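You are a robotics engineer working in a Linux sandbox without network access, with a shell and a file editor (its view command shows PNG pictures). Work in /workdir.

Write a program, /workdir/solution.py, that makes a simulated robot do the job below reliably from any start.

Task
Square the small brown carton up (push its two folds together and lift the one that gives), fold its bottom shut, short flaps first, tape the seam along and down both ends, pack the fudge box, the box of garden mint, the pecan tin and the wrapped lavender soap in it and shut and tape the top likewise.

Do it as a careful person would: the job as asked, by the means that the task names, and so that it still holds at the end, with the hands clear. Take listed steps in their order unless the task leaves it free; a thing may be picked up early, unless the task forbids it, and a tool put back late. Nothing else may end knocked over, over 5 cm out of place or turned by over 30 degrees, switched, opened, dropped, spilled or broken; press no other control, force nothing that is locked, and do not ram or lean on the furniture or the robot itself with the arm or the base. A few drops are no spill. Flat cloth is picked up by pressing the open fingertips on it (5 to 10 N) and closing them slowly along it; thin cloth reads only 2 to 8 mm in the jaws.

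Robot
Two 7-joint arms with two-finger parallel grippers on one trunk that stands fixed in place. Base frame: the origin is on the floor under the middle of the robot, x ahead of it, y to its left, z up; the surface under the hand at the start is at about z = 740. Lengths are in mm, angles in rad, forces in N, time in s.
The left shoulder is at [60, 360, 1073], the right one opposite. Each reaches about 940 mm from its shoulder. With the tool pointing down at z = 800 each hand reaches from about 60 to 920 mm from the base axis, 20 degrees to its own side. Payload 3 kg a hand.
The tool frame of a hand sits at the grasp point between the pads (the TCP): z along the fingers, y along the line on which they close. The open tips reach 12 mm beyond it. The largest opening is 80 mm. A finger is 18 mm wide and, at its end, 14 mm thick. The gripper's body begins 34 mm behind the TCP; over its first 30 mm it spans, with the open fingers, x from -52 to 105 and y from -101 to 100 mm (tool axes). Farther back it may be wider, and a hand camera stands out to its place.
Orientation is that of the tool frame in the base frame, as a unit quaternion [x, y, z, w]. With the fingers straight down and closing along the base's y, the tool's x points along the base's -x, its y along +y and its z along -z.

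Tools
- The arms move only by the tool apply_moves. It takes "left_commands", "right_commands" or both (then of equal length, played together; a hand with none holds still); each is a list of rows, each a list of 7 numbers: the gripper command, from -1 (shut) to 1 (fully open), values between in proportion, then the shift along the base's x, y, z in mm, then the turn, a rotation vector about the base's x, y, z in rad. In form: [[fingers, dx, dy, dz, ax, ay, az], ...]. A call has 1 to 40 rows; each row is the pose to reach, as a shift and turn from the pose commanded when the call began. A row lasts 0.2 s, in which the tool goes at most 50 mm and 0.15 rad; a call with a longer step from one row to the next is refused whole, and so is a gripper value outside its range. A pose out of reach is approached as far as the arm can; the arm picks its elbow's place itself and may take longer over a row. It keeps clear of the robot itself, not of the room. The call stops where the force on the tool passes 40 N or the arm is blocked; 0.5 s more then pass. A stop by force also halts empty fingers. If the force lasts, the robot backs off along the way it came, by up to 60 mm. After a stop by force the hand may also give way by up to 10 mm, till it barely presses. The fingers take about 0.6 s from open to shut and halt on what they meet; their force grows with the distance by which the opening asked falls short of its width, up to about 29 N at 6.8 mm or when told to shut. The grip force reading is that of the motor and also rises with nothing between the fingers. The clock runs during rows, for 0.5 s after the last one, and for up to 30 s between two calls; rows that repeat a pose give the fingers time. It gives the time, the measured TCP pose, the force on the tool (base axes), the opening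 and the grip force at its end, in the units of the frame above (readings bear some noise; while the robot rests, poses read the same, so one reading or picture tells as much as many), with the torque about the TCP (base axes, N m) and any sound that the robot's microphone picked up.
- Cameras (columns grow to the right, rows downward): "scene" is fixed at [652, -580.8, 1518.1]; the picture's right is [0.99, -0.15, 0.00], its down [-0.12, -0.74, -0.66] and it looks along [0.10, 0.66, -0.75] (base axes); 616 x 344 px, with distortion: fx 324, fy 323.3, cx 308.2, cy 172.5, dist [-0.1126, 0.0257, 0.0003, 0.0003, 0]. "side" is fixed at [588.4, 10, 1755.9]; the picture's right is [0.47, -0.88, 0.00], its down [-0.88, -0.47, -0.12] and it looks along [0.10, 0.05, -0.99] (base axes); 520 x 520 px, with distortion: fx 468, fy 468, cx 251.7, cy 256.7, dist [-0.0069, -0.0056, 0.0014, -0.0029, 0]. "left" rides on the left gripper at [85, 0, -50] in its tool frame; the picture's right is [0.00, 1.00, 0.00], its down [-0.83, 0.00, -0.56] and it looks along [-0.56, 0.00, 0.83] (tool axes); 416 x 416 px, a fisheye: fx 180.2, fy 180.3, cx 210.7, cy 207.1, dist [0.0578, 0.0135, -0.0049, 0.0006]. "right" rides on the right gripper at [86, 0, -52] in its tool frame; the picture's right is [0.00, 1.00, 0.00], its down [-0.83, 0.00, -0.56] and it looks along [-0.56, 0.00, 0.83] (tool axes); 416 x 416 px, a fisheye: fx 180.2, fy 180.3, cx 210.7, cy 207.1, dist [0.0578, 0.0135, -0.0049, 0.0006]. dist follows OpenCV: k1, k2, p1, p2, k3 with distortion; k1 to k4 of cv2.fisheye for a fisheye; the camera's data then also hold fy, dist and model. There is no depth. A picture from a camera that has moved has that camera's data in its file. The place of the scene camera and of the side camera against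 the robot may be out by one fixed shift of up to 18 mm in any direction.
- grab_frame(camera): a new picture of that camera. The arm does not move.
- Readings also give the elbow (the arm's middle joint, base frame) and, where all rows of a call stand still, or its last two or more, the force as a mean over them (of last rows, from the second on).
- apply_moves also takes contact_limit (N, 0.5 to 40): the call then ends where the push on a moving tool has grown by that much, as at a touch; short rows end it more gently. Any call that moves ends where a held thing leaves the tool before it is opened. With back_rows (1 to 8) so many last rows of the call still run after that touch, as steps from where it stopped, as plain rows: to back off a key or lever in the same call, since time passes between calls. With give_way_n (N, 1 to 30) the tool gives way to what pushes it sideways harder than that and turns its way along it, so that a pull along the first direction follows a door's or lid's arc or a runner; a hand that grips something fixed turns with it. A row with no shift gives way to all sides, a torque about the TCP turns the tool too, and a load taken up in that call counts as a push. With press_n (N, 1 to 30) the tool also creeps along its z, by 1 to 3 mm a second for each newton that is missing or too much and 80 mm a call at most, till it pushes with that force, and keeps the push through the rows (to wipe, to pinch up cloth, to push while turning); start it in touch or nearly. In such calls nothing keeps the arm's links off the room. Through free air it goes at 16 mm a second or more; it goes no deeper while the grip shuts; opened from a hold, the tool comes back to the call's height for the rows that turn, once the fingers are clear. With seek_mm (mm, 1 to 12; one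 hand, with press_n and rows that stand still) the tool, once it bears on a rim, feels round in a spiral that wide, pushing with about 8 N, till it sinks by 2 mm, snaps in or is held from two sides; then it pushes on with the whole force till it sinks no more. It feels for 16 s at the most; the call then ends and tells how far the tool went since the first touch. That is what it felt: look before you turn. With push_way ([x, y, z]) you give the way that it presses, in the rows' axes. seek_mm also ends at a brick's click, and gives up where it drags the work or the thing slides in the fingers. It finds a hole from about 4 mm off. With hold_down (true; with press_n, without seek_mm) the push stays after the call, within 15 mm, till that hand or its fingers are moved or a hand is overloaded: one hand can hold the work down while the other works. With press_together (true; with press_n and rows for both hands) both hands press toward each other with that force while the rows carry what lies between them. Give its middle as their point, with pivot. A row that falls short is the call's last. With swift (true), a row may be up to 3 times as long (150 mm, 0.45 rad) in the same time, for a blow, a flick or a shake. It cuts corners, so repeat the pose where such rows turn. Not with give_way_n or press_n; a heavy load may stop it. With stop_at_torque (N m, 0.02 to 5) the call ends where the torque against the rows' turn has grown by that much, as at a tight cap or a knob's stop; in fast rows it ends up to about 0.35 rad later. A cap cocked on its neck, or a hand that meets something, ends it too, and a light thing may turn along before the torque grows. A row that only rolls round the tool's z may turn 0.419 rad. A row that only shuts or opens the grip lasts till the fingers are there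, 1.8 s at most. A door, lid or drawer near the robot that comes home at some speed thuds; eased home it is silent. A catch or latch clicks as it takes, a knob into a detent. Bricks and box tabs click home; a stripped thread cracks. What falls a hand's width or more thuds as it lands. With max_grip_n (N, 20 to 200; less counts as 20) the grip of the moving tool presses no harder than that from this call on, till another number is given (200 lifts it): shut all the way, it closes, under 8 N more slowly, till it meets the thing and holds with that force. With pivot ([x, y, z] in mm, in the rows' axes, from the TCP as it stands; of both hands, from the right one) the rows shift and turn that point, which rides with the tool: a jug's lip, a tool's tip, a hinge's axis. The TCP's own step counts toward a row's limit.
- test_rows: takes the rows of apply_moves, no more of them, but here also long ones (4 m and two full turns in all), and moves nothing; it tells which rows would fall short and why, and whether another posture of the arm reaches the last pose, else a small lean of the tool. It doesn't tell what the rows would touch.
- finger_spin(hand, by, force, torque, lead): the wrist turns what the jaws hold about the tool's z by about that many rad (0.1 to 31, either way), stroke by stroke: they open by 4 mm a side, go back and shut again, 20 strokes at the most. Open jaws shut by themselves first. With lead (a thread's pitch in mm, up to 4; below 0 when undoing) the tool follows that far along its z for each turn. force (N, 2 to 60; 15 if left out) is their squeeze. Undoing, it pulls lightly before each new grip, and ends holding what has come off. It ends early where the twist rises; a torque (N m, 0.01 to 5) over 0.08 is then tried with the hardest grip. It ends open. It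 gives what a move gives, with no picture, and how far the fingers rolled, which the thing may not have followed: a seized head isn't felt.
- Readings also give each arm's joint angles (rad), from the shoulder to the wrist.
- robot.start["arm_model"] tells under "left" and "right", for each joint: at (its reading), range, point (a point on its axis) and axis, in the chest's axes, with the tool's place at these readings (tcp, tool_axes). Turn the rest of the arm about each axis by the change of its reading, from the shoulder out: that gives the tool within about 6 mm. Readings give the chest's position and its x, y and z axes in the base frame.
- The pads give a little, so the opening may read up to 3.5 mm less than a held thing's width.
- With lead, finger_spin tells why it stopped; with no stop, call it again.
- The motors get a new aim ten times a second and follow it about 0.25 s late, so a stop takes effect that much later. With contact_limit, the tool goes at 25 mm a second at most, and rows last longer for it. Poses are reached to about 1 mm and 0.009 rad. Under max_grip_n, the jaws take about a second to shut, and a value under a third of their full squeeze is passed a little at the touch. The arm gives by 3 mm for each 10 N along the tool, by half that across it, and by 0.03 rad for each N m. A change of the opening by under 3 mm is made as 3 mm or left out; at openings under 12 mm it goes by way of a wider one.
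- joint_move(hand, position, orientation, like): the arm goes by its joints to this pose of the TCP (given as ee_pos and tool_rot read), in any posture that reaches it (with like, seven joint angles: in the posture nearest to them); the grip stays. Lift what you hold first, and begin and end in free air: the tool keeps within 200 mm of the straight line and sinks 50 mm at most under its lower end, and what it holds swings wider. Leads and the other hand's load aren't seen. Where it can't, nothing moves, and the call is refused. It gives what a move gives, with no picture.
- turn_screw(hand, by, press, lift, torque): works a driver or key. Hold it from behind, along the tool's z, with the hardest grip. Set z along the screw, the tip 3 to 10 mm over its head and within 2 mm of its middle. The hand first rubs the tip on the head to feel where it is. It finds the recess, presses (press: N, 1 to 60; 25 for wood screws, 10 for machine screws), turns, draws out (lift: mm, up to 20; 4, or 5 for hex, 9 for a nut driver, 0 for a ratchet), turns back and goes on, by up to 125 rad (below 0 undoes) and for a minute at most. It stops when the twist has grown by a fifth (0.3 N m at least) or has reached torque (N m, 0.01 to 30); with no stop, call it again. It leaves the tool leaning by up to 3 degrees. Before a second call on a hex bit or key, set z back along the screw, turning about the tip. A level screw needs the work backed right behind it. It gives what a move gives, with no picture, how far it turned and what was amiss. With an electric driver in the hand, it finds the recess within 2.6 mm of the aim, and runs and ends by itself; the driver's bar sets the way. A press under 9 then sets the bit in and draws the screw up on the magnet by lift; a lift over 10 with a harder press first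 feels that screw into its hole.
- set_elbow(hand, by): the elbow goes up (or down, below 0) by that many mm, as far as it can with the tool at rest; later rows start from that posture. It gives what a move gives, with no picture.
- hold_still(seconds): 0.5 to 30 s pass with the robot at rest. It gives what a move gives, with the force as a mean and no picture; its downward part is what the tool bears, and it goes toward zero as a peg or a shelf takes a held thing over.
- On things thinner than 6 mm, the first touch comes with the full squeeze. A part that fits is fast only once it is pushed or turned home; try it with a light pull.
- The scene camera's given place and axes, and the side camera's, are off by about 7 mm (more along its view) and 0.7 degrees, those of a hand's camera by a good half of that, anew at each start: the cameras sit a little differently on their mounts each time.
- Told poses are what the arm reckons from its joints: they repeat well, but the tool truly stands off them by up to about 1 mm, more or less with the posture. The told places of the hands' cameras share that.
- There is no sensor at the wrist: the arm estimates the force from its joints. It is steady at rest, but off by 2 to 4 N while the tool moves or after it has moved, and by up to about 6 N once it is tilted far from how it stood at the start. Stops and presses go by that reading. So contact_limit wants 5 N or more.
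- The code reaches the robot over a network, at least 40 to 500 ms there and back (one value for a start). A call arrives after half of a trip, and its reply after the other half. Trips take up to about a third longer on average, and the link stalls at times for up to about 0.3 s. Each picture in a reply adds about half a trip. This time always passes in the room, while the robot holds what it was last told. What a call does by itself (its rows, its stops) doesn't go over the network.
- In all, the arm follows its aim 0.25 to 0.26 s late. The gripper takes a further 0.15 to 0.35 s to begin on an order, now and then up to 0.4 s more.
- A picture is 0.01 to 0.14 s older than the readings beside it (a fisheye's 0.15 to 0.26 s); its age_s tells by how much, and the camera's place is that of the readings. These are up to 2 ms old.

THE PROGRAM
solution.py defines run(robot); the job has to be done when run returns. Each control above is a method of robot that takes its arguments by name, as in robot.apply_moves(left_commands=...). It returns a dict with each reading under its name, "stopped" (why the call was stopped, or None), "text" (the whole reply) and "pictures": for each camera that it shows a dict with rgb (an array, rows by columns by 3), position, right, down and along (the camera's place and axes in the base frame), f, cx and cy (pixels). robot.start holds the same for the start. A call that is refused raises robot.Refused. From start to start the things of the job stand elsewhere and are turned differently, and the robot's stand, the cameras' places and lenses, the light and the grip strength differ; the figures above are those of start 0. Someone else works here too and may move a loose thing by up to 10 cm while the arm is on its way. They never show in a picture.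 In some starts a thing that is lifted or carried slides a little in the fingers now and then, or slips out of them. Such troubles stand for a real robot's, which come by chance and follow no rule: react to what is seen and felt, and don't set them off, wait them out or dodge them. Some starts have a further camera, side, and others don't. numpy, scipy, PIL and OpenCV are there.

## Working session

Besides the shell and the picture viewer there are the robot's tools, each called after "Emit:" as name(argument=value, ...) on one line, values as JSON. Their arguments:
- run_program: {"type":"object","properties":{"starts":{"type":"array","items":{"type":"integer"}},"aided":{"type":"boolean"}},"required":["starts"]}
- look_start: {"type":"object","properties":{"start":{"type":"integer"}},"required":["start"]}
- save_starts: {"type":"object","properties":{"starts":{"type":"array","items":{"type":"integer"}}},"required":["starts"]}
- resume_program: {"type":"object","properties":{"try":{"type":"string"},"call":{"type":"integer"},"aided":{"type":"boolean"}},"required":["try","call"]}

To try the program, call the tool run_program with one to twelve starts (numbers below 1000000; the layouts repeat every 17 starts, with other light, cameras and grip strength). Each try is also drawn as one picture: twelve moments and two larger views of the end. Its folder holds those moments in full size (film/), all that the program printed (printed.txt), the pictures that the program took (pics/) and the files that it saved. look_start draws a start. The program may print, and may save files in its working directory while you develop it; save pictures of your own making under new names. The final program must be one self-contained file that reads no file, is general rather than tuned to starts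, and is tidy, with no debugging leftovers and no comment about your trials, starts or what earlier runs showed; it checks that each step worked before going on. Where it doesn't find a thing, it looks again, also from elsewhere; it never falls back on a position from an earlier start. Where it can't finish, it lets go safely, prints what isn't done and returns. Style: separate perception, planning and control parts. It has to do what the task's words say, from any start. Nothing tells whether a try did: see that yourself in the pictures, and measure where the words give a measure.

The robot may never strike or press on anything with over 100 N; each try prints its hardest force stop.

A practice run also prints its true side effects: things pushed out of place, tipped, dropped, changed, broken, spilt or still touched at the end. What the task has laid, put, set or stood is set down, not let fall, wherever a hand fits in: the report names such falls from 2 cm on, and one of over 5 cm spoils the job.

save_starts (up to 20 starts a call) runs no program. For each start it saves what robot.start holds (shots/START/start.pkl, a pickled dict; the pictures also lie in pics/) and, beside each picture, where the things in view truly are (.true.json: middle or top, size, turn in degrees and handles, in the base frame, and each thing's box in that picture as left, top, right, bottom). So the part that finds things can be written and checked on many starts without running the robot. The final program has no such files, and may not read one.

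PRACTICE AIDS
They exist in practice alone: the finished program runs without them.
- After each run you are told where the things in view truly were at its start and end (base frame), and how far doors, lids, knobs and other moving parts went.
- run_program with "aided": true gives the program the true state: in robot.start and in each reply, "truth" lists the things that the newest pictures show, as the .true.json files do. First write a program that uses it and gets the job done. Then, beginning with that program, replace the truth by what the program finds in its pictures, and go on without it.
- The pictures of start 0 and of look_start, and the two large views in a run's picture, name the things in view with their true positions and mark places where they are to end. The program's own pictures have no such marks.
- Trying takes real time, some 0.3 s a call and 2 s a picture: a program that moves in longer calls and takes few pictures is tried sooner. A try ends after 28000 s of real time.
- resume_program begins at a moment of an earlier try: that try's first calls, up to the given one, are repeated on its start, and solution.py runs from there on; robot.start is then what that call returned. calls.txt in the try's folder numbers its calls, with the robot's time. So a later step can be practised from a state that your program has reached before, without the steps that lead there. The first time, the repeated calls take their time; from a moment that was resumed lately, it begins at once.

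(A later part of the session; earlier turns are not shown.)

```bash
        point = hinge + along * np.interp(angle, (0, 50, 90), (60, 56, 40)) + normal * (CARD / 2 + gap)
        corner = vec(-np.clip((65 - angle) / 7, -1, 1), 0, 1) * FINGERTIP
        poses.append(Pose(point - R @ corner, R, 50))
    return poses


def inside_long_flaps(carton, angle, gap=0.0):
    """Both hands, half open, on the inner faces of the long flaps."""
    poses = []
    for flap in LONG_FLAPS:
        hinge, along, normal = flap_plane(carton, flap, angle)
        point = hinge + along * np.interp(-angle, (0, 60, 110), (56, 52, 48)) - normal * (CARD / 2 + gap)
        poses.append(touching(point, -normal, downward(-carton.hinge(flap)[1], 8), 50))
    return poses


def holding_shut(carton):
    """The open left hand across the near end of the seam, a fingertip on each long flap."""
    return touching(carton.top - carton.u * 70, Z, downward(-carton.u, 40)).opened(80)


def steadying(carton):
    """The left hand on the left long flap, clear of the tape gun's way."""
    return touching(carton.top + carton.v * 58, Z, downward(carton.v, 30)).opened(40)


class Rolling:
    """Both hands squeeze the long walls and roll the carton a quarter turn away from the robot."""

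    def __init__(self, carton):
        self.v, self.start = carton.v, carton.centre
        u = carton.u
        if carton.stance == ON_FLAPS:
            self.camera, self.leans, self.lift = unit(Z - u), (10, 0), 45
            self.hold = self.camera * 9 - u * 35
            self.after = replace(carton.moved(*carton.point(15, 0, 0)[:2], carton.heading),
                                 stance=ON_END, flaps=carton.other_flaps, other_flaps=(90,) * 4)
        else:
            self.camera, self.leans, self.lift = -u, (0, 10), 25
            self.hold = Z * 45 - u * 44
            self.after = replace(carton.moved(*carton.point(-15, 0, 0)[:2], carton.heading),
                                 stance=UPRIGHT)

    def hands(self, centre, angle, gap):
        turn = about(self.v, angle)
        lean, camera = np.interp(angle, (0, 90), self.leans), turn @ self.camera
        poses = []
        for side in (self.v, -self.v):
            fingers = -side * cos(lean) - camera * sin(lean)
            R = tool_axes(fingers, cross(fingers, camera))
            point = centre + turn @ self.hold + side * (WIDTH / 2 + CARD + gap)
            poses.append(Pose(point - R @ (FINGERTIP * (1, 0, 1)), R, 60))
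        return poses

    def way(self, gap):
        high = self.start + Z * self.lift
        over = at_height(self.after.centre, high[2])
        return [self.hands(high + (over - high) * angle / 90, angle, gap) for angle in range(0, 91, 5)]


GUN_GRIP, GUN_ROLLER = vec(-33, -17, -2), vec(139, -48, 0)
GUN_AXIS_HEIGHT = 29.0


def gun_axes(heading, pitch):
    """The gun stood up in its working plane, its nose pitched down."""
    return about(Z, heading) @ about(Y, pitch) @ about(X, 90)


def gun_raising(gun):
    """From the grip on the lying gun, the way that stands it up while its nose rests on the table."""
    lying = about(Z, gun.heading)
    whole = Rotation.from_matrix(gun_axes(gun.heading, 50) @ lying.T).as_rotvec()
    nose = GUN_ROLLER - Z * GUN_AXIS_HEIGHT
    rest = gun.point(*nose[:2], TABLE)
    way = []
    for k in range(21):
        axes = Rotation.from_rotvec(whole * k / 20).as_matrix() @ lying
        up = axes[2]
        lowest = min((GUN_ROLLER + Z * z) @ up - radius * math.hypot(up[0], up[1])
                     for z, radius in ((-29, 10), (-25, 12)))
        origin = at_height(rest - axes @ nose, TABLE - lowest + max(0, k - 13) * 8)
        way.append(Pose(origin + axes @ GUN_GRIP, axes @ DOWN, 0))
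    return way


def taping(carton, along, up, pitch):
    """The right hand with the gun's roller in the plane of the seam, from the middle of the top."""
    axes = gun_axes(carton.heading, pitch)
    roller = carton.top + carton.u * along + Z * up
    return Pose(roller + axes @ (GUN_GRIP - GUN_ROLLER), axes @ DOWN, 0)


class Packing(NamedTuple):
    """How an item is held and where it goes. The palm only fits in the middle of the carton, so the
    things lie in two stacks side by side, and the hand leans to keep its camera over the wall."""
    kind: Kind
    lengthwise: bool
    lean: float
    off_middle: float
    across: float
    release_height: float
    foot: float

    @property
    def span(self):
        return self.kind.length if self.lengthwise else self.kind.width

    def grips(self, item):
        """The poses in which the left hand can take the item, the handiest first."""
        if self.kind is TIN:
            ways = [unit(at_height(item.point(0, 0, 0) - shoulder('left'), 0))]
        else:
            ways = [item.v, -item.v] if self.lengthwise else [item.u, -item.u]
        top = item.point(0, 0, item.foot + self.kind.height + 2)
        poses = [Pose(top + way * self.off_middle, downward(way, -self.lean), min(80, self.span + 22))
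                 for way in ways]
        return sorted(poses, key=lambda pose: abs(wrap(heading_of(pose.R[:, 0]) - 40)))

    def release(self, carton):
        return Pose(carton.point(0, self.across, self.release_height),
                    downward(carton.v, -self.lean), 0)

    def packed(self, carton):
        x, y, _ = carton.point(0, self.across - self.off_middle, 0)
        return Item(x, y, carton.heading + (0 if self.lengthwise else 90), self.kind, self.foot)


PACKINGS = (Packing(FUDGE, False, 12, 27, -6, 790, 747), Packing(MINT, True, 24, 0, 40, 789, 747),
            Packing(TIN, False, 18, 0, 40, 827, 787), Packing(SOAP, False, 10, 25, -8, 804, 779))
E
cat > src/f_job.py <<'E'


# ======================================================================================
# The job
# ======================================================================================

def raised(poses, by):
    return [pose.shifted(Z * by) for pose in poses]


class Job:
    def __init__(self, robot):
        self.arms = Arms(robot)
        self.cameras = {}
        self.table = self.carton = self.gun = None
        self.items = {}

    def steps(self):
        return [('finding the things', self.survey),
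                ('squaring the carton', self.square),
                ('standing the carton up', self.stand_up),
                ('folding the bottom shut', self.fold_shut),
                ('taping the bottom', self.tape),
                ('turning the carton over', self.turn_over),
                ('opening the top', self.open_top),
                *[(f'packing the {each.kind.name}', partial(self.pack, each)) for each in PACKINGS],
                ('folding the top shut', self.fold_shut),
                ('taping the top', self.tape)]

    # ---- looking, trying again and letting go

    def view(self, hand):
        picture = self.arms.picture(hand)
        if hand not in self.cameras:
            self.cameras[hand] = Camera(picture)
        return View(picture, self.cameras[hand])

    def views_from(self, poses):
        self.arms.move(*poses)
        return [self.view(hand) for hand in HANDS]

    def look(self, *others, loose=range(4)):
        """Finds the carton anew: where it should be, or else as it was or may have become."""
        for side in (110, 140, 85):
            views = self.views_from(watching_poses(self.carton, side))
            found = find_carton(views, [self.carton, *others], loose)
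            if found:
                self.carton = found
                for hand in HANDS:
                    self.arms.unwind(hand)
                return
        raise Trouble('the carton is not to be seen')

    def until(self, done, act, tries=3, loose=range(4)):
        """Does something to the carton and looks at it, until it is as wanted."""
        for _ in range(tries):
            if done():
                return
            before = self.carton
            try:
                act()
            except Trouble as trouble:
                print(f'Starting the step anew: {trouble}')
                self.withdraw()
            self.look(before, loose=loose)
        if not done():
            raise Trouble('the carton does not come out as it should')

    def withdraw(self):
        """Opens the jaws a little and draws both hands back along their fingers and up."""
        arms = self.arms
        poses = [arms.measured(hand) for hand in HANDS]
        poses = [pose.opened(min(80, pose.grip + 14)) for pose in poses]
        arms.move(*poses, may_stop=True)
        poses = [pose.shifted(-pose.R[:, 2] * 40) for pose in poses]
        arms.move(*poses, step=15, may_stop=True)
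        arms.move(*[pose.at_height(max(pose.p[2], 1080)) for pose in poses], step=25, may_stop=True)

    # ---- finding the things

    def survey(self):
        views = self.views_from(survey_poses())
        carton = find_flat_carton(views)
        close = [view for poses in calibration_poses(carton) for view in self.views_from(poses)]
        self.carton = calibrate(views + close, carton)
        self.table = Table(views, self.carton)
        self.gun = find_gun(views[1:], (700, -420), (200, 200))
        for kind in KINDS:
            self.items[kind] = find_item(views[:1], kind, (680, 220), (220, 220))

    # ---- squaring and standing up

    def square(self):
        self.until(lambda: squaring_place(self.table, self.carton) == self.carton, self.drag, 5, ())
        self.until(lambda: self.carton.corner > 75, self.push_folds, loose=())

    def drag(self):
        arms, carton = self.arms, self.carton
        way = sliding_way(self.table, carton, squaring_place(self.table, carton))
        way = way[np.abs(way[:, 2] - way[0, 2]) <= 60]
        pairs = dragging(carton, way)
        arms.move_pairs([raised(pairs[0], 130), raised(pairs[0], 20)])
        arms.move(*pairs[0], step=5)
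        arms.move_pairs(pairs, step=10, turn=0.05)
        self.carton = carton.moved(*way[-1, :2], wrap(way[-1, 2]))
        arms.move(*raised(pairs[-1], 130))

    def push_folds(self):
        arms, carton = self.arms, self.carton
        plan = Squaring(carton)
        arms.move(*raised(plan.both(2, -20), 120))
        arms.move(*plan.both(2, -10), step=20)
        arms.move(*plan.both(2, 14), step=3)
        arms.move_pairs([plan.both(corner, np.interp(corner, (6, 12, 20, 30, 40, 55), (14, 11, 6, 3, 2, 1)))
                         for corner in (*range(4, 21, 2), *range(23, 81, 3))])
        arms.move_pairs([plan.both(corner, -3) for corner in range(76, 19, -4)])
        arms.move(right=[arms.aim['right'].shifted(carton.u * 8 + Z * 40), plan.clawing(25, 10, 30)])
        arms.move(right=plan.clawing(25, 10, 3), step=15)
        corners = range(25, 89, 3)
        squeezes = np.interp(corners, (20, 40, 55), (4, 2, 1))
        arms.move_pairs([(plan.pushing(corner, squeeze), plan.clawing(corner, -squeeze - corner / 22.5, 1))
                         for corner, squeeze in zip(corners, squeezes)])
        arms.move(right=[arms.aim['right']] * 5, press_n=15, push_way=[0, 0, -1], hold_down=True)
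        arms.move(left=arms.aim['left'].shifted(Z * 150 - carton.u * 60), step=20)
        arms.aim['right'] = arms.measured('right').opened(70)
        sunk = arms.aim['right'].p[2] - plan.clawing(88).p[2]
        arms.move(right=[plan.overbending(corner, sunk - 3 * (corner < 120))
                         for corner in range(100, 141, 10)], step=6)
        arms.move(right=[plan.overbending(corner, sunk + 6).shifted(carton.u * 5)
                         for corner in (125, 110, 95, 85)], step=6)
        arms.move(right=arms.aim['right'].shifted(Z * 90 + carton.u * 10))
        x, y, _ = plan.end - carton.u * (LENGTH / 2 + WIDTH * cos(88))
        self.carton = replace(carton, x=x, y=y, corner=88)

    def stand_up(self):
        self.until(lambda: self.carton.stance != LYING, self.tip_up)

    def tip_up(self):
        arms, carton = self.arms, self.carton
        pinch, way = standing_up(carton)
        standing = replace(carton, stance=ON_FLAPS)
        goal = working_place(self.table, standing, ACROSS + 20, 160)
        ready = pinch.shifted(-carton.v * 70).opened(50)
        arms.move(arms.aim['left'].shifted(Y * 150), [ready.shifted(Z * 130), ready])
        arms.move(right=pinch.opened(50), step=20)
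        self.pinch('right')
        arms.move(right=way + carrying(way[-1], standing, goal))
        self.carton = goal
        self.let_flap_go('right')

    def pinch(self, hand):
        self.arms.set_grip(hand, 0, max_grip_n=200)
        if not 0.5 < self.arms.width(hand) < 8:
            raise Trouble('no flap is between the fingers')

    def let_flap_go(self, hand):
        pose = self.arms.aim[hand].opened(50)
        self.arms.move_one(hand, pose)
        self.arms.move_one(hand, pose.shifted(Z * 90))

    # ---- folding

    def fold_shut(self):
        self.carton = self.carton.facing(-90)
        self.until(lambda: min(self.carton.flaps[k] for k in SHORT_FLAPS) > 78, self.fold_short_flaps)
        goal = working_place(self.table, self.carton, ALONG, 215)
        self.until(lambda: self.is_at(goal) and self.carton.flaps[RIGHT_SIDE] > -15,
                   lambda: self.move_by_flap('right', RIGHT_SIDE, self.carton.u, goal))
        self.until(lambda: self.carton.flaps[LEFT_SIDE] > -15,
                   lambda: self.move_by_flap('left', LEFT_SIDE, -self.carton.u))
        self.until(lambda: min(self.carton.flaps[k] for k in LONG_FLAPS) > 22, self.fold_long_flaps,
                   loose=LONG_FLAPS)

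    def is_at(self, goal):
        return np.all(np.abs(place_of(self.carton) - place_of(goal)) < (20, 25, 8))

    def fold_short_flaps(self):
        """Bends both short flaps far into the carton, so that they spring back to about level."""
        arms, carton = self.arms, self.carton
        first = min(0, *(carton.flaps[k] for k in SHORT_FLAPS))
        ready = on_short_flaps(carton, first, 15)
        arms.move_pairs([raised(ready, 80), ready])
        arms.move_pairs([on_short_flaps(carton, angle)
                         for angle in (*np.arange(first, 90, 6), *np.linspace(90, 158, 14))])
        arms.wait(10)
        back = [on_short_flaps(carton, angle, 2, 36) for angle in np.linspace(158, 70, 7)]
        arms.move_pairs([*back, raised(back[-1], 130)])
        self.carton = carton.with_flaps(SHORT_FLAPS, 88)

    def move_by_flap(self, hand, flap, camera_way, goal=None):
        """Pinches a flap, sets it upright and slides the carton by it."""
        arms, carton = self.arms, self.carton
        angle = carton.flaps[flap]

        def at(angle, out=55):
            return pinching(carton, flap, angle, camera_way, out)
        self.make_room_for(hand)
        arms.move_one(hand, [at(angle, 130).shifted(Z * 40).opened(50), at(angle, 105).opened(50)])
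        arms.move_one(hand, at(angle).opened(50), step=15)
        self.pinch(hand)
        if angle < -12:
            arms.move_one(hand, [at(each) for each in np.arange(angle, 28, 5)] + [at(28)] * 10)
            angle = 28
        way = [at(each) for each in np.linspace(angle, 0, 2 + int(abs(angle) / 5))]
        if goal:
            way += carrying(way[-1], carton, goal)
        arms.move_one(hand, way)
        self.carton = carton.with_flaps([flap], 0).moved(*place_of(goal or carton))
        self.let_flap_go(hand)

    def make_room_for(self, hand):
        other = HANDS[hand == 'left']
        self.arms.move_one(other, Pose(vec(560, 60 + 240 * SIDE[other] - 120, 1130), DOWN, 80)
                           .shifted(Y * SIDE[other] * 60))

    def fold_long_flaps(self):
        arms, carton = self.arms, self.carton
        first = min(0, *(carton.flaps[k] for k in LONG_FLAPS))
        ready = on_long_flaps(carton, first, 20)
        arms.move_pairs([raised(ready, 80), ready])
        arms.move_pairs([on_long_flaps(carton, angle) for angle in np.linspace(first, 90, 20)])
        arms.wait(5)
        back = [on_long_flaps(carton, angle, 3) for angle in np.linspace(85, 20, 12)]
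        arms.move_pairs([*back, raised(back[-1], 90)])
        self.carton = carton.with_flaps(LONG_FLAPS, 38)

    # ---- taping

    def tape(self):
        self.until(lambda: min(self.carton.flaps[k] for k in LONG_FLAPS) > 75, self.tape_seam, 1,
                   LONG_FLAPS)

    def tape_seam(self):
        arms, carton = self.arms, self.carton
        hold = holding_shut(carton)
        arms.move(left=[hold.shifted(Z * 110), hold.shifted(Z * 60)])
        arms.move(left=hold.shifted(-Z * 6), step=8)
        self.take_gun()
        at = partial(taping, carton)
        arms.move(right=[at(135, 40, 108).shifted(-carton.v * 130), at(135, 40, 108), at(128, -58, 108)])
        arms.move(right=at(108, -58, 108), step=3)
        arms.move(right=[at(108, -8, 108), at(106, 2, 85), at(98, 6, 55), at(80, 6, 55)], step=5)
        steady = steadying(carton)
        arms.move(left=[hold.shifted(Z * 30 - carton.u * 20),
                        steady.shifted(Z * 50 + carton.v * 60 - carton.u * 70), steady.shifted(Z * 15)])
        arms.move(left=steady.shifted(-Z * 8), step=5)
        arms.move(right=[at(0, 7, 55), at(-95, 7, 55)], step=6)
        arms.move(right=[at(-108, 9, 55), at(-125, 10, 30), at(-126, -12, -20)], step=5)
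        arms.move(right=at(-113, -12, -20), step=3)
        arms.move(right=at(-113, -54, -20), step=3)
        arms.move(right=[at(-135, -54, 0), at(-165, -54, 25), at(-230, -40, 40)], step=8)
        arms.move(left=steady.shifted(Z * 110))
        self.carton = carton.with_flaps(LONG_FLAPS, 90)
        self.put_gun_back()

    def take_gun(self):
        arms = self.arms
        views = []
        for side in (180, 140):
            arms.move(right=looking('right', self.gun.point(0, 0, TABLE + 30), self.gun.heading + side, 50, 220))
            views.append(self.view('right'))
        self.gun = find_gun(views, (self.gun.x, self.gun.y), (130, 130))
        way = gun_raising(self.gun)
        arms.move(right=way[0].shifted(Z * 70).opened(44))
        arms.move(right=way[0].opened(44), step=20)
        arms.set_grip('right', 0, max_grip_n=200)
        arms.move(right=way)
        arms.move(right=way[-1].at_height(1080))

    def put_gun_back(self):
        arms = self.arms
        way = gun_raising(self.gun)[::-1]
        clear = arms.aim['right']
        arms.move(right=[clear.shifted(Z * 40 - Y * 120), way[0].shifted(Z * 90), *way])
        arms.set_grip('right', 44)
        arms.move(right=[way[-1].opened(44).shifted(Z * 120), way[-1].opened(80).at_height(1080)])

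    # ---- turning over and opening

    def turn_over(self):
        self.until(lambda: self.carton.stance == UPRIGHT, self.roll_over)

    def roll_over(self):
        arms = self.arms
        plan = Rolling(self.carton)
        arms.move(*plan.hands(plan.start + Z * 150, 0, 50))
        while self.carton.stance != UPRIGHT:
            plan = Rolling(self.carton)
            arms.move(*plan.hands(plan.start, 0, 20))
            arms.move(*plan.hands(plan.start, 0, -5), step=8)
            arms.move_pairs(plan.way(-5), step=15)
            down = plan.after.centre + Z
            arms.move(*plan.hands(down, 90, -5), step=10)
            arms.move(*plan.hands(down, 90, 20), step=8)
            self.carton = plan.after
        arms.move(*plan.hands(down + Z * 200, 90, 60))

    def open_top(self):
        self.until(lambda: max(self.carton.flaps[k] for k in LONG_FLAPS) < -55, self.spread_long_flaps)
        goal = working_place(self.table, self.carton, ACROSS, 160, -90)
        self.until(lambda: self.is_at(goal),
                   lambda: self.move_by_flap('right', FAR_END, -self.carton.v, goal))

    def spread_long_flaps(self):
        arms, carton = self.arms, self.carton
        first = max(carton.flaps[k] for k in LONG_FLAPS)
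        ready = inside_long_flaps(carton, first, 10)
        arms.move(*raised(ready, 70))
        arms.move(*ready, step=15)
        arms.move_pairs([inside_long_flaps(carton, angle) for angle in np.linspace(first, -125, 26)])
        arms.wait(3)
        back = [inside_long_flaps(carton, angle, 4) for angle in range(-115, -44, 10)]
        arms.move_pairs([*back, raised(back[-1], 90)])
        self.carton = carton.with_flaps(LONG_FLAPS, -70)

    # ---- packing

    def pack(self, packing):
        arms, item = self.arms, self.items[packing.kind]
        self.make_room_for('left')
        grip = packing.grips(item)[0]
        arms.move(left=[arms.aim['left'].at_height(max(arms.aim['left'].p[2], 985)), grip.at_height(985)])
        views = []
        for height in (170, 90):
            arms.move(left=within_reach('left', grip.shifted(Z * height - grip.R[:, 0] * 40).opened(80)))
            views.append(self.view('left'))
        item = find_item(views, packing.kind, (item.x, item.y), (130, 130))
        grip = packing.grips(item)[0]
        arms.move(left=grip.shifted(Z * 25))
        arms.move(left=grip, step=10)
        arms.set_grip('left', 0, max_grip_n=20)
        arms.move(left=grip.shifted(Z * 30).opened(0), step=15)
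        release = packing.release(self.carton)
        arms.move(left=[grip.at_height(985).opened(0), release.at_height(985)])
        arms.move(left=release.at_height(900), step=15)
        arms.move(left=release, step=8)
        release = release.opened(min(80, packing.span + 14))
        arms.move(left=release)
        arms.move(left=release.shifted(Z * 30), step=10)
        arms.move(left=release.at_height(985).opened(80), step=25)
        self.view('left')
        self.look()


def run(robot):
    job = Job(robot)
    steps = job.steps()
    for k, (name, step) in enumerate(steps):
        try:
            step()
        except (Trouble, robot.Refused) as trouble:
            print(f'Stopped while {name}: {trouble}.')
            print('Not done: ' + ', '.join(name for name, _ in steps[k:]) + '.')
            job.withdraw()
            return
    print('The carton is packed and taped.')
E
sed -i 's/from functools import lru_cache/from functools import lru_cache, partial/' src/a_base.py
cat > dev/hook.py <<'E'


# ---------------- development only
import pickle, base64, os, sys, time
np.set_printoptions(precision=1, suppress=True, linewidth=200)
N_ = 'small brown carton'
def box_fit(T):
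    th=None
    for n in ('left','right','back'):
        if N_+' %s wall'%n in T: th=T[N_+' %s wall'%n]['now']; th=180-th if n=='back' else th
    if th is None: th=DEV.get('th',90)
    DEV['th']=th
    e=vec(cos(th),0,sin(th)); n=vec(sin(th),0,-cos(th))
    mid={'front':-75*e-1.75*Z,'back':75*e+1.75*Z,'left':vec(-105,0,0)-1.75*n,'right':vec(105,0,0)+1.75*n}
    A=[];B=[]
    for s,m in mid.items():
        k=N_ if s=='front' else N_+' %s wall'%s
        if k in T: A.append(m); B.append(T[k]['centre'])
        for end,sg in (('bottom',-1),('top',1)):
            k=N_+' %s %s flap'%(s,end)
            if k in T: A.append(m+vec(0,sg*(50.5 if s in('front','back') else 47),0)); B.append(T[k]['pivot'])
    A=np.array(A,float);B=np.array(B,float)
    if len(A)<3: return None
    Q=Rotation.align_vectors(B-B.mean(0),A-A.mean(0))[0].as_matrix()
    return B.mean(0)-Q@A.mean(0),Q,th
def true_carton(T,like):
    b=box_fit(T)
    if b is None: return None
    c,Q,th=b
    if abs(Q[2,2])>.7: st=LYING; hd=heading_of(Q[:,0])
    elif abs(Q[2,0])>.7: st=ON_END; hd=heading_of(-Q[:,1])
    else: st=ON_FLAPS if c[2]>830 else UPRIGHT; hd=heading_of(Q[:,0]); th=th if Q[2,1]<0 else 180-th
    k=replace(like,x=c[0],y=c[1],heading=like.heading+wrap(hd-like.heading,180),stance=st,corner=th); F=list(k.flaps)
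    for i in range(4):
        for n,t in T.items():
            if n.endswith(' flap') and np.linalg.norm(vec(*t['pivot'])-k.hinge(i)[0])<25: F[i]=t['now']
    return replace(k,flaps=tuple(F))
def say(c): return '%s(%.0f,%.0f,%.0f) c%.0f F%s'%(c.stance[-4:],c.x,c.y,c.heading,c.corner,[round(a) for a in c.flaps]) if c else 'None'
DEV={'T':{},'n':0,'log':[],'use_truth':USE_TRUTH}
class Spy:
    def __init__(s,r): s.r=r; s.start=r.start; s.Refused=r.Refused; s.n=CALL0; s.note(r.start)
    def note(s,o):
        for t in o.get('truth') or []: DEV['T'][t['name']]=t
        DEV['time']=o.get('time_s',DEV.get('time'))
    def __getattr__(s,name):
        def f(**k):
            s.n+=1; DEV['n']=s.n
            o=getattr(s.r,name)(**k)
            if name=='grab_frame': s.note(o)
            else: DEV['time']=o['time_s']
            if name=='apply_moves':
                fr=sys._getframe(1)
                while fr and type(fr.f_locals.get('self')).__name__!='Job': fr=fr.f_back
                where='%s:%d'%(fr.f_code.co_name,fr.f_lineno) if fr else ''
                ex=[l[:110] for l in o['text'].split('\n') if 'heard' in l or 'reach' in l or 'short' in l or 'itself' in l]
                F=[np.linalg.norm(o[h+'_ft_force']) for h in HANDS]
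                if o['stopped'] or ex or max(F)>LOUD: print('    #%d %s F%s%s w%.1f,%.1f'%(s.n,where,np.round(o['left_ft_force']).astype(int),np.round(o['right_ft_force']).astype(int),o['left_gripper_width'],o['right_gripper_width']),(o['stopped'] or '')[:90],*ex)
            return o
        return f
_find=find_carton
def find_carton(views,guesses,loose):
    t0=time.time(); c=_find(views,guesses,loose); T=DEV['T']; tc=true_carton(T,c or guesses[0]) if T else None
    DEV['log'].append(dict(pics=[v.picture for v in views],guesses=[dict(g.__dict__) for g in guesses],loose=list(loose),truth=tc and dict(tc.__dict__),n=DEV['n'],cams=[(v.camera.balance,v.camera.mount) for v in views],T=dict(T)))
    print('  look #%d t%.0f %s a%.2f'%(DEV['n'],DEV['time'],say(c),agreement(views,c) if c else 0),'| true',say(tc),'%.1fs'%(time.time()-t0))
    return tc if DEV['use_truth'] and tc else c
def _watch(name):
    f=globals()[name]
    def g(views,*a,**k):
        o=f(views,*a,**k); t=DEV['T'].get(a[0].name if name=='find_item' else 'blue tape gun')
        print('  %s #%d'%(a[0].name if name=='find_item' else 'gun',DEV['n']),o and '(%.0f,%.0f,%.0f) a%.2f'%(o.x,o.y,o.heading,agreement(views,o)),'err',t and o and vec(o.x-t['centre'][0],o.y-t['centre'][1],wrap(o.heading-t['yaw'],90)),t and (t['foot_top_z'],t['tilt']))
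        DEV['log'].append(dict(pics=[v.picture for v in views],what=name,n=DEV['n'],cams=[(v.camera.balance,v.camera.mount) for v in views],T=dict(DEV['T'])))
        return o
    globals()[name]=g
_watch('find_item'); _watch('find_gun')
_views=Job.views_from
def views_from(self,poses): DEV['T']={k:v for k,v in DEV['T'].items() if not k.startswith(N_)}; return _views(self,poses)
Job.views_from=views_from
def state_of(job):
    d=lambda t: t and dict(t.__dict__)
    return dict(carton=d(job.carton),gun=d(job.gun),table=d(job.table),cams={h:d(c) for h,c in job.cameras.items()},items={k.name:i and (i.x,i.y,i.heading,i.foot) for k,i in job.items.items()},aim={h:tuple(p) for h,p in job.arms.aim.items()},
      extra={k:v for k,v in job.__dict__.items() if isinstance(v,(int,float,bool))})
def restore(job,s):
    def mk(cls,d): o=object.__new__(cls); o.__dict__.update(d); return o
    job.carton=Carton(**s['carton']); job.gun=Gun(**s['gun']); job.table=mk(Table,s['table']); job.cameras={h:mk(Camera,d) for h,d in s['cams'].items()}
    job.items={k:Item(*s['items'][k.name][:3],k,s['items'][k.name][3]) for k in KINDS}; job.arms.aim={h:Pose(*p) for h,p in s['aim'].items()}; job.__dict__.update(s['extra'])
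def run(robot):
    job=Job(Spy(robot)); steps=job.steps(); states={}; cur=[0]
    if STATE: restore(job,pickle.loads(base64.b64decode(STATE)))
    _look=Job.look
    def look(self,*a,**k):
        _look(self,*a,**k); states[DEV['n']]=(cur[0],state_of(job))
    Job.look=look
    try:
        for k,(name,step) in enumerate(steps):
            if FIRST<=k<=LAST:
                cur[0]=k; print('== %d %s #%d t%.0f'%(k,name,DEV['n'],DEV['time']))
                if k: states[DEV['n']]=(k,state_of(job))
                step()
                if k==0: print('  edge',job.table.edge,say(job.carton),*[c.mount for c in job.cameras.values()])
        states[DEV['n']]=(LAST+1,state_of(job)); print('== end #%d t%.0f'%(DEV['n'],DEV['time']))
    except (Trouble,robot.Refused) as e:
        print('FAILED',e); job.withdraw()
    finally:
        pickle.dump(states,open('states.pkl','wb')); pickle.dump(DEV['log'],open('looks.pkl','wb'))
E
cat > dev/mk.py <<'E'
"""mk.py [last=N] [truth=1] [from=RUN:CALL] [loud=N] [extra=file] | final"""
import sys,glob,pickle,base64
a=dict(x.split('=') for x in sys.argv[1:] if '=' in x)
src=''.join(open(f).read() for f in sorted(glob.glob('/workdir/src/[a-z]_*.py')))
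if 'final' not in sys.argv:
    state=None; first=0; call=0
    if 'from' in a:
        r,call=a['from'].split(':'); S=pickle.load(open(glob.glob(f'/workdir/runs/{r}*/states.pkl')[0],'rb')); call=int(call); first,s=S[call]; state=base64.b64encode(pickle.dumps(s)).decode()
    src+="\nUSE_TRUTH=%s; FIRST=%s; LAST=%s; LOUD=%s; CALL0=%d\nSTATE=%r\n"%(a.get('truth',0),a.get('first',first),a.get('last',99),a.get('loud',22),call,state)+open('/workdir/dev/hook.py').read()
    if 'extra' in a: src+=open(a['extra']).read()
compile(src,'s','exec'); open('/workdir/solution.py','w').write(src)
E
cat > dev/t.py <<'E'
from pv import *
ims=[]
R=[f'runs/064_start{s}' for s in range(9)]+['runs/066_start33','runs/066_start27']
for r in R:
    pics=[load(f'{r}/pics/{f}.png') for f in ('002_left','003_right')]; views=[View(p,Camera(p)) for p in pics]
    c=find_flat_carton(views); tb=Table(views,c); g=squaring_place(tb,c); w=sliding_way(tb,c,g)
    print(r[9:],tb.edge,place_of(c),place_of(g),'via',w[8],'min room %.0f'%min(np.min(tb.room(np.array([c.moved(*p).point(*q,0) for q in FLAT_OUTLINE]))) for p in w),place_of(working_place(tb,c,0,215))[:2],working_place(tb,c,0,160,-90).y)
    im=np.dstack([np.clip(tb.distances+(tb.distances>0)*60,0,255).astype(np.uint8)]*3).copy()
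    for k,col in ((c,(255,0,0)),(g,(0,255,0))):
        for q in np.vstack([FLAT_OUTLINE,SQUARING_ROOM]): p=k.point(*q,0); cv2.circle(im,(int((p[1]-MAP_Y)/4),int((p[0]-MAP_X)/4)),1,col,-1)
    ims.append(im[::-1,::-1])
save(ims,4)
E
python dev/t.py
```

```text
start0 556.0 [ 732.4 -126.6  -92.8] [ 651. -130.  -90.] via [ 691.7 -128.3  -91.4] min room 64 [ 681. -110.] -90.0
start1 548.0 [ 760.2 -244.   -98.7] [ 643. -180.  -90.] via [ 701.6 -212.   -94.3] min room 32 [ 673. -175.] -120.0
start2 456.0 [ 643.  -145.8  -86.5] [ 620. -150.  -90.] via [ 631.5 -147.9  -88.2] min room 42 [ 620. -135.] -90.0
start3 508.0 [669.8 -76.9 -64.1] [ 620. -110.  -90.] via [644.9 -93.5 -77. ] min room 19 [ 633. -110.] -90.0
start4 456.0 [ 630.1 -140.1  -61.6] [ 620. -130.  -95.] via [ 625.1 -135.1  -78.3] min room 24 [ 620. -130.] -90.0
start5 452.0 [647.3 -70.2 -59.3] [620. -70. -85.] via [633.7 -70.1 -72.1] min room 12 [620. -65.] -90.0
start6 460.0 [ 601.7 -119.2 -105.4] [ 620. -130.  -90.] via [ 610.8 -124.6  -97.7] min room 63 [ 620. -110.] -90.0
start7 456.0 [ 622.  -172.5  -65.4] [ 620. -130.  -95.] via [ 621.  -151.2  -80.2] min room 34 [ 620. -130.] -90.0
start8 452.0 [ 622.4 -173.9  -88.4] [ 622.4 -173.9  -88.4] via [ 622.4 -173.9  -88.4] min room 57 [ 620. -145.] -95.0
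start33 448.0 [676.8 -96.6  -5.7] [ 620. -160.  -90.] via [ 628.4 -148.3  -47.8] min room 11 [ 620. -135.] -90.0
start27 460.0 [ 606.6 -193.7  -97.6] [ 606.6 -193.7  -97.6] via [ 606.6 -193.7  -97.6] min room 40 [ 620. -145.] -95.0
```

```bash
cd /workdir; python dev/mk.py truth=1
```

```text
(no output)
```

Emit:
run_program(starts=[4], aided=true)

```text
start 4: the program ran to its end; ended at 242 s after 107 calls; force stops 0; side effects: none; picture: runs/067_start4/film.png
truly, at the start (base frame, mm): small brown carton middle [592.0, -70.0, 742.0], turned -62.0 degrees; fudge box middle [626.0, 228.0, 760.0], turned -81.0 degrees; small brown carton inside top [553.0, -91.0, 818.0], turned -62.0 degrees; box of garden mint middle [724.0, 244.0, 764.0], turned -81.0 degrees; pecan tin middle [641.0, 133.0, 763.0], turned -81.0 degrees; wrapped lavender soap middle [735.0, 148.0, 757.0], turned -81.0 degrees; small brown carton back bottom flap middle [585.0, -244.0, 751.0], turned to 0.0 degrees (shut 90.0, open 0.0); small brown carton back wall middle [663.0, -202.0, 751.0], turned to 178.0 degrees (shut 90.0, open 0.0); lid middle [650.0, 560.0, 1010.0], turned 90.0 degrees; small brown carton back top flap middle [741.0, -160.0, 751.0], turned to 0.0 degrees (shut 90.0, open 0.0); wooden gift tray middle [682.0, 192.0, 745.0], turned -81.0 degrees; small brown carton front bottom flap middle [514.0, -112.0, 742.0], turned to 0.0 degrees (shut 90.0, open 0.0); small brown carton left bottom flap middle [503.0, -83.0, 748.0], turned to 0.0 degrees (shut 90.0, open 0.0); small brown carton left wall middle [578.0, -43.0, 748.0], turned to 2.0 degrees (shut 90.0, open 0.0); small brown carton front top flap middle [671.0, -28.0, 742.0], turned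 to 0.0 degrees (shut 90.0, open 0.0); small brown carton left top flap middle [653.0, -3.0, 748.0], turned to 0.0 degrees (shut 90.0, open 0.0)
truly, at the end (base frame, mm): small brown carton middle [583.0, -193.0, 866.0], turned -20.0 degrees; fudge box middle [626.0, 228.0, 760.0], turned -81.0 degrees; small brown carton inside top [609.0, -121.0, 911.0], turned -20.0 degrees; box of garden mint middle [724.0, 244.0, 764.0], turned -81.0 degrees; pecan tin middle [641.0, 133.0, 763.0], turned -81.0 degrees; wrapped lavender soap middle [735.0, 148.0, 757.0], turned -81.0 degrees; small brown carton front bottom flap middle [593.0, -164.0, 940.0], turned to 53.3 degrees (shut 90.0, open 0.0); small brown carton back bottom flap middle [632.0, -80.0, 940.0], turned to 53.3 degrees (shut 90.0, open 0.0); small brown carton left bottom flap middle [547.0, -100.0, 913.0], turned to 90.5 degrees (shut 90.0, open 0.0); small brown carton right bottom flap middle [677.0, -145.0, 913.0], turned to 90.3 degrees (shut 90.0, open 0.0); small brown carton back wall middle [642.0, -51.0, 866.0], turned to 92.6 degrees (shut 90.0, open 0.0); small brown carton left wall middle [512.0, -85.0, 866.0], turned to 87.4 degrees (shut 90.0, open 0.0); small brown carton right wall middle [713.0, -159.0, 866.0], turned to 87.4 degrees (shut 90.0, open 0.0); small brown carton front top flap middle [583.0, -192.0, 778.0], turned to 1.1 degrees (shut 90.0, open 0.0); small brown carton back top flap middle [642.0, -52.0, 778.0], turned to 0.8 degrees (shut 90.0, open 0.0); small brown carton left top flap middle [512.0, -85.0, 782.0], turned to -0.0 degrees (shut 90.0, open 0.0)
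truly, parts that move: small brown carton back bottom flap turns from 90 (shut) to 0 (open) degrees: 0 at the start, -1.5 to 90.3 on the way, 53.3 at the end; small brown carton back wall turns from 90 (shut) to 0 (open) degrees: 178 at the start, 45 to 178 on the way, 92.6 at the end; small brown carton back top flap turns from 90 (shut) to 0 (open) degrees: 0 at the start, 0 to 0.9 on the way, 0.8 at the end; small brown carton front bottom flap turns from 90 (shut) to 0 (open) degrees: 0 at the start, -1.4 to 90.3 on the way, 53.3 at the end; small brown carton left bottom flap turns from 90 (shut) to 0 (open) degrees: 0 at the start, 0 to 149.5 on the way, 90.5 at the end; small brown carton left wall turns from 90 (shut) to 0 (open) degrees: 2 at the start, 2 to 135 on the way, 87.4 at the end; small brown carton front top flap turns from 90 (shut) to 0 (open) degrees: 0 at the start, 0 to 1.4 on the way, 1.1 at the end; small brown carton left top flap turns from 90 (shut) to 0 (open) degrees: 0 at the start, 0 to 0 on the way, -0 at the end
g(628,-137,-62) c2 F[0, 0, 0, 0] [-2.7  1.2  5.7  0.3 -0.3  0. ] [-0.9 -2.4 -1.8 -0.1  0.3  0.3]
== 1 squaring the carton #12 t13
  look #19 t28 ying(621,-148,-90) c2 F[3, -1, 1, 2] a0.97 | true ying(621,-148,-90) c2 F[0, 0, 0, 0] 0.5s
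    #23 push_folds:1245 F[-2 27  8][ -1 -28   1] w0.0,0.0 
    #31 push_folds:1259 F[-1 -1  2][ -4 -11  36] w0.0,70.0 
  look #36 t79 ying(619,-231,-89) c82 F[2, -1, -3, 0] a0.72 | true ying(619,-230,-90) c82 F[0, 0, 0, 0] 0.4s
== 2 standing the carton up #37 t81
    #38 tip_up:1276 F[-1 -1  1][-4  1 -1] w79.9,50.0  right hand out of reach, approached as far as the arm can: row 11 (row 11: the arm would meet the robot's body
Starting the step anew: the left hand could not reach its place
    #40 withdraw:1208 F[1 0 1][-4  1  1] w79.9,63.9  right hand out of reach, approached as far as the arm can: row 2 (row 2: the arm would meet the robot's body; 
    #41 withdraw:1209 F[ 1 -1  1][-4  1  1] w79.9,63.9  right hand out of reach, approached as far as the arm can: row 1 (row 1: the arm would meet the robot's body; 
  look #44 t91 ying(619,-230,-90) c82 F[4, 1, 0, -20] a0.74 | true ying(619,-230,-90) c82 F[0, 0, 0, -20] 1.2s
  look #55 t119 laps(622,-108,-90) c80 F[-2, 2, 0, 0] a0.74 | true laps(621,-108,-90) c80 F[0, 0, 0, 0] 1.0s
== 3 folding the bottom shut #57 t125
  look #64 t152 laps(621,-108,-88) c88 F[98, 98, -2, -1] a0.70 | true laps(620,-108,-87) c87 F[100, 99, -2, -1] 2.0s
  look #76 t177 laps(620,-126,-20) c87 F[91, 91, -2, -1] a0.75 | true laps(620,-125,-20) c87 F[93, 93, -2, 0] 0.9s
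  look #84 t198 laps(620,-126,-20) c87 F[89, 91, 50, 50] a0.76 | true laps(619,-125,-20) c87 F[90, 90, 49, 50] 0.6s
== 4 taping the bottom #86 t202
  gun #92 (667,-508,1) a0.59 err [ 2.9 -2.3 -0.2] ([740.0, 798.0], 0)
    #96 take_gun:1399 F[-3  1 18][-2  0 -5] w78.5,22.1  right hand out of reach, approached as far as the arm can: row 20 (row 20: the arm is stretched; short by 14.0
Starting the step anew: the right hand could not reach its place
    #98 withdraw:1208 F[ 0 -1  8][-1 -1  0] w79.9,36.0  right hand out of reach, approached as far as the arm can: row 1 (row 1: the arm is stretched; short by 11.0 m
    #99 withdraw:1209 F[-1  0  3][-2  0 -1] w79.6,36.0  right hand out of reach, approached as far as the arm can: row 3 (row 3: the arm is stretched; short by 25.0 m
  look #102 t232 laps(614,-123,-20) c88 F[90, 90, 52, 50] a0.75 | true laps(612,-122,-20) c87 F[90, 90, 53, 53] 0.6s
FAILED the carton does not come out as it should
```

```bash
cd /workdir; sed -n '36,56p;92,98p' runs/067_start4/calls.txt | cut -c1-260; head -12 runs/067_start4/printed.txt | cut -c1-200
```

```text
36 79.3 s grab_frame
37 80.8 s joint_move
38 85.3 s apply_moves
39 86.6 s apply_moves
40 87.6 s apply_moves
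41 88.5 s apply_moves
42 91.1 s apply_moves
43 91.2 s grab_frame
44 91.4 s grab_frame
45 93.5 s joint_move
46 98.7 s joint_move
47 103.9 s apply_moves
48 105.4 s apply_moves
49 106.8 s apply_moves
50 114.0 s apply_moves
51 115.4 s apply_moves
52 116.4 s apply_moves
53 118.8 s apply_moves
54 119.0 s grab_frame
55 119.1 s grab_frame
56 123.0 s joint_move
92 212.7 s grab_frame
93 214.9 s apply_moves
94 216.4 s apply_moves
95 218.1 s apply_moves
96 222.9 s apply_moves
97 224.2 s apply_moves
98 225.3 s apply_moves
== 0 finding the things #0 t0
  gun #12 (667,-508,1) a0.63 err [ 2.8 -1.9 -0.1] ([740.0, 798.0], 0)
  fudge box #12 (629,228,-81) a0.95 err [ 3.3 -0.3  0.2] ([744.0, 776.0], 0)
  box of garden mint #12 (725,243,-81) a0.98 err [ 0.7 -1.3  0.1] ([744.0, 784.0], 0)
  pecan tin #12 (642,130,-10) a0.95 err [  1.3  -3.2 -18.9] ([744.0, 782.0], 0)
  wrapped lavender soap #12 (744,148,5) a0.85 err [ 9.1  0.1 -3.7] ([744.0, 770.0], 0)
  edge 456.0 ying(628,-137,-62) c2 F[0, 0, 0, 0] [-2.7  1.2  5.7  0.3 -0.3  0. ] [-0.9 -2.4 -1.8 -0.1  0.3  0.3]
== 1 squaring the carton #12 t13
  look #19 t28 ying(621,-148,-90) c2 F[3, -1, 1, 2] a0.97 | true ying(621,-148,-90) c2 F[0, 0, 0, 0] 0.5s
    #23 push_folds:1245 F[-2 27  8][ -1 -28   1] w0.0,0.0 
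    #31 push_folds:1259 F[-1 -1  2][ -4 -11  36] w0.0,70.0 
  look #36 t79 ying(619,-231,-89) c82 F[2, -1, -3, 0] a0.72 | true ying(619,-230,-90) c82 F[0, 0, 0, 0] 0.4s
```

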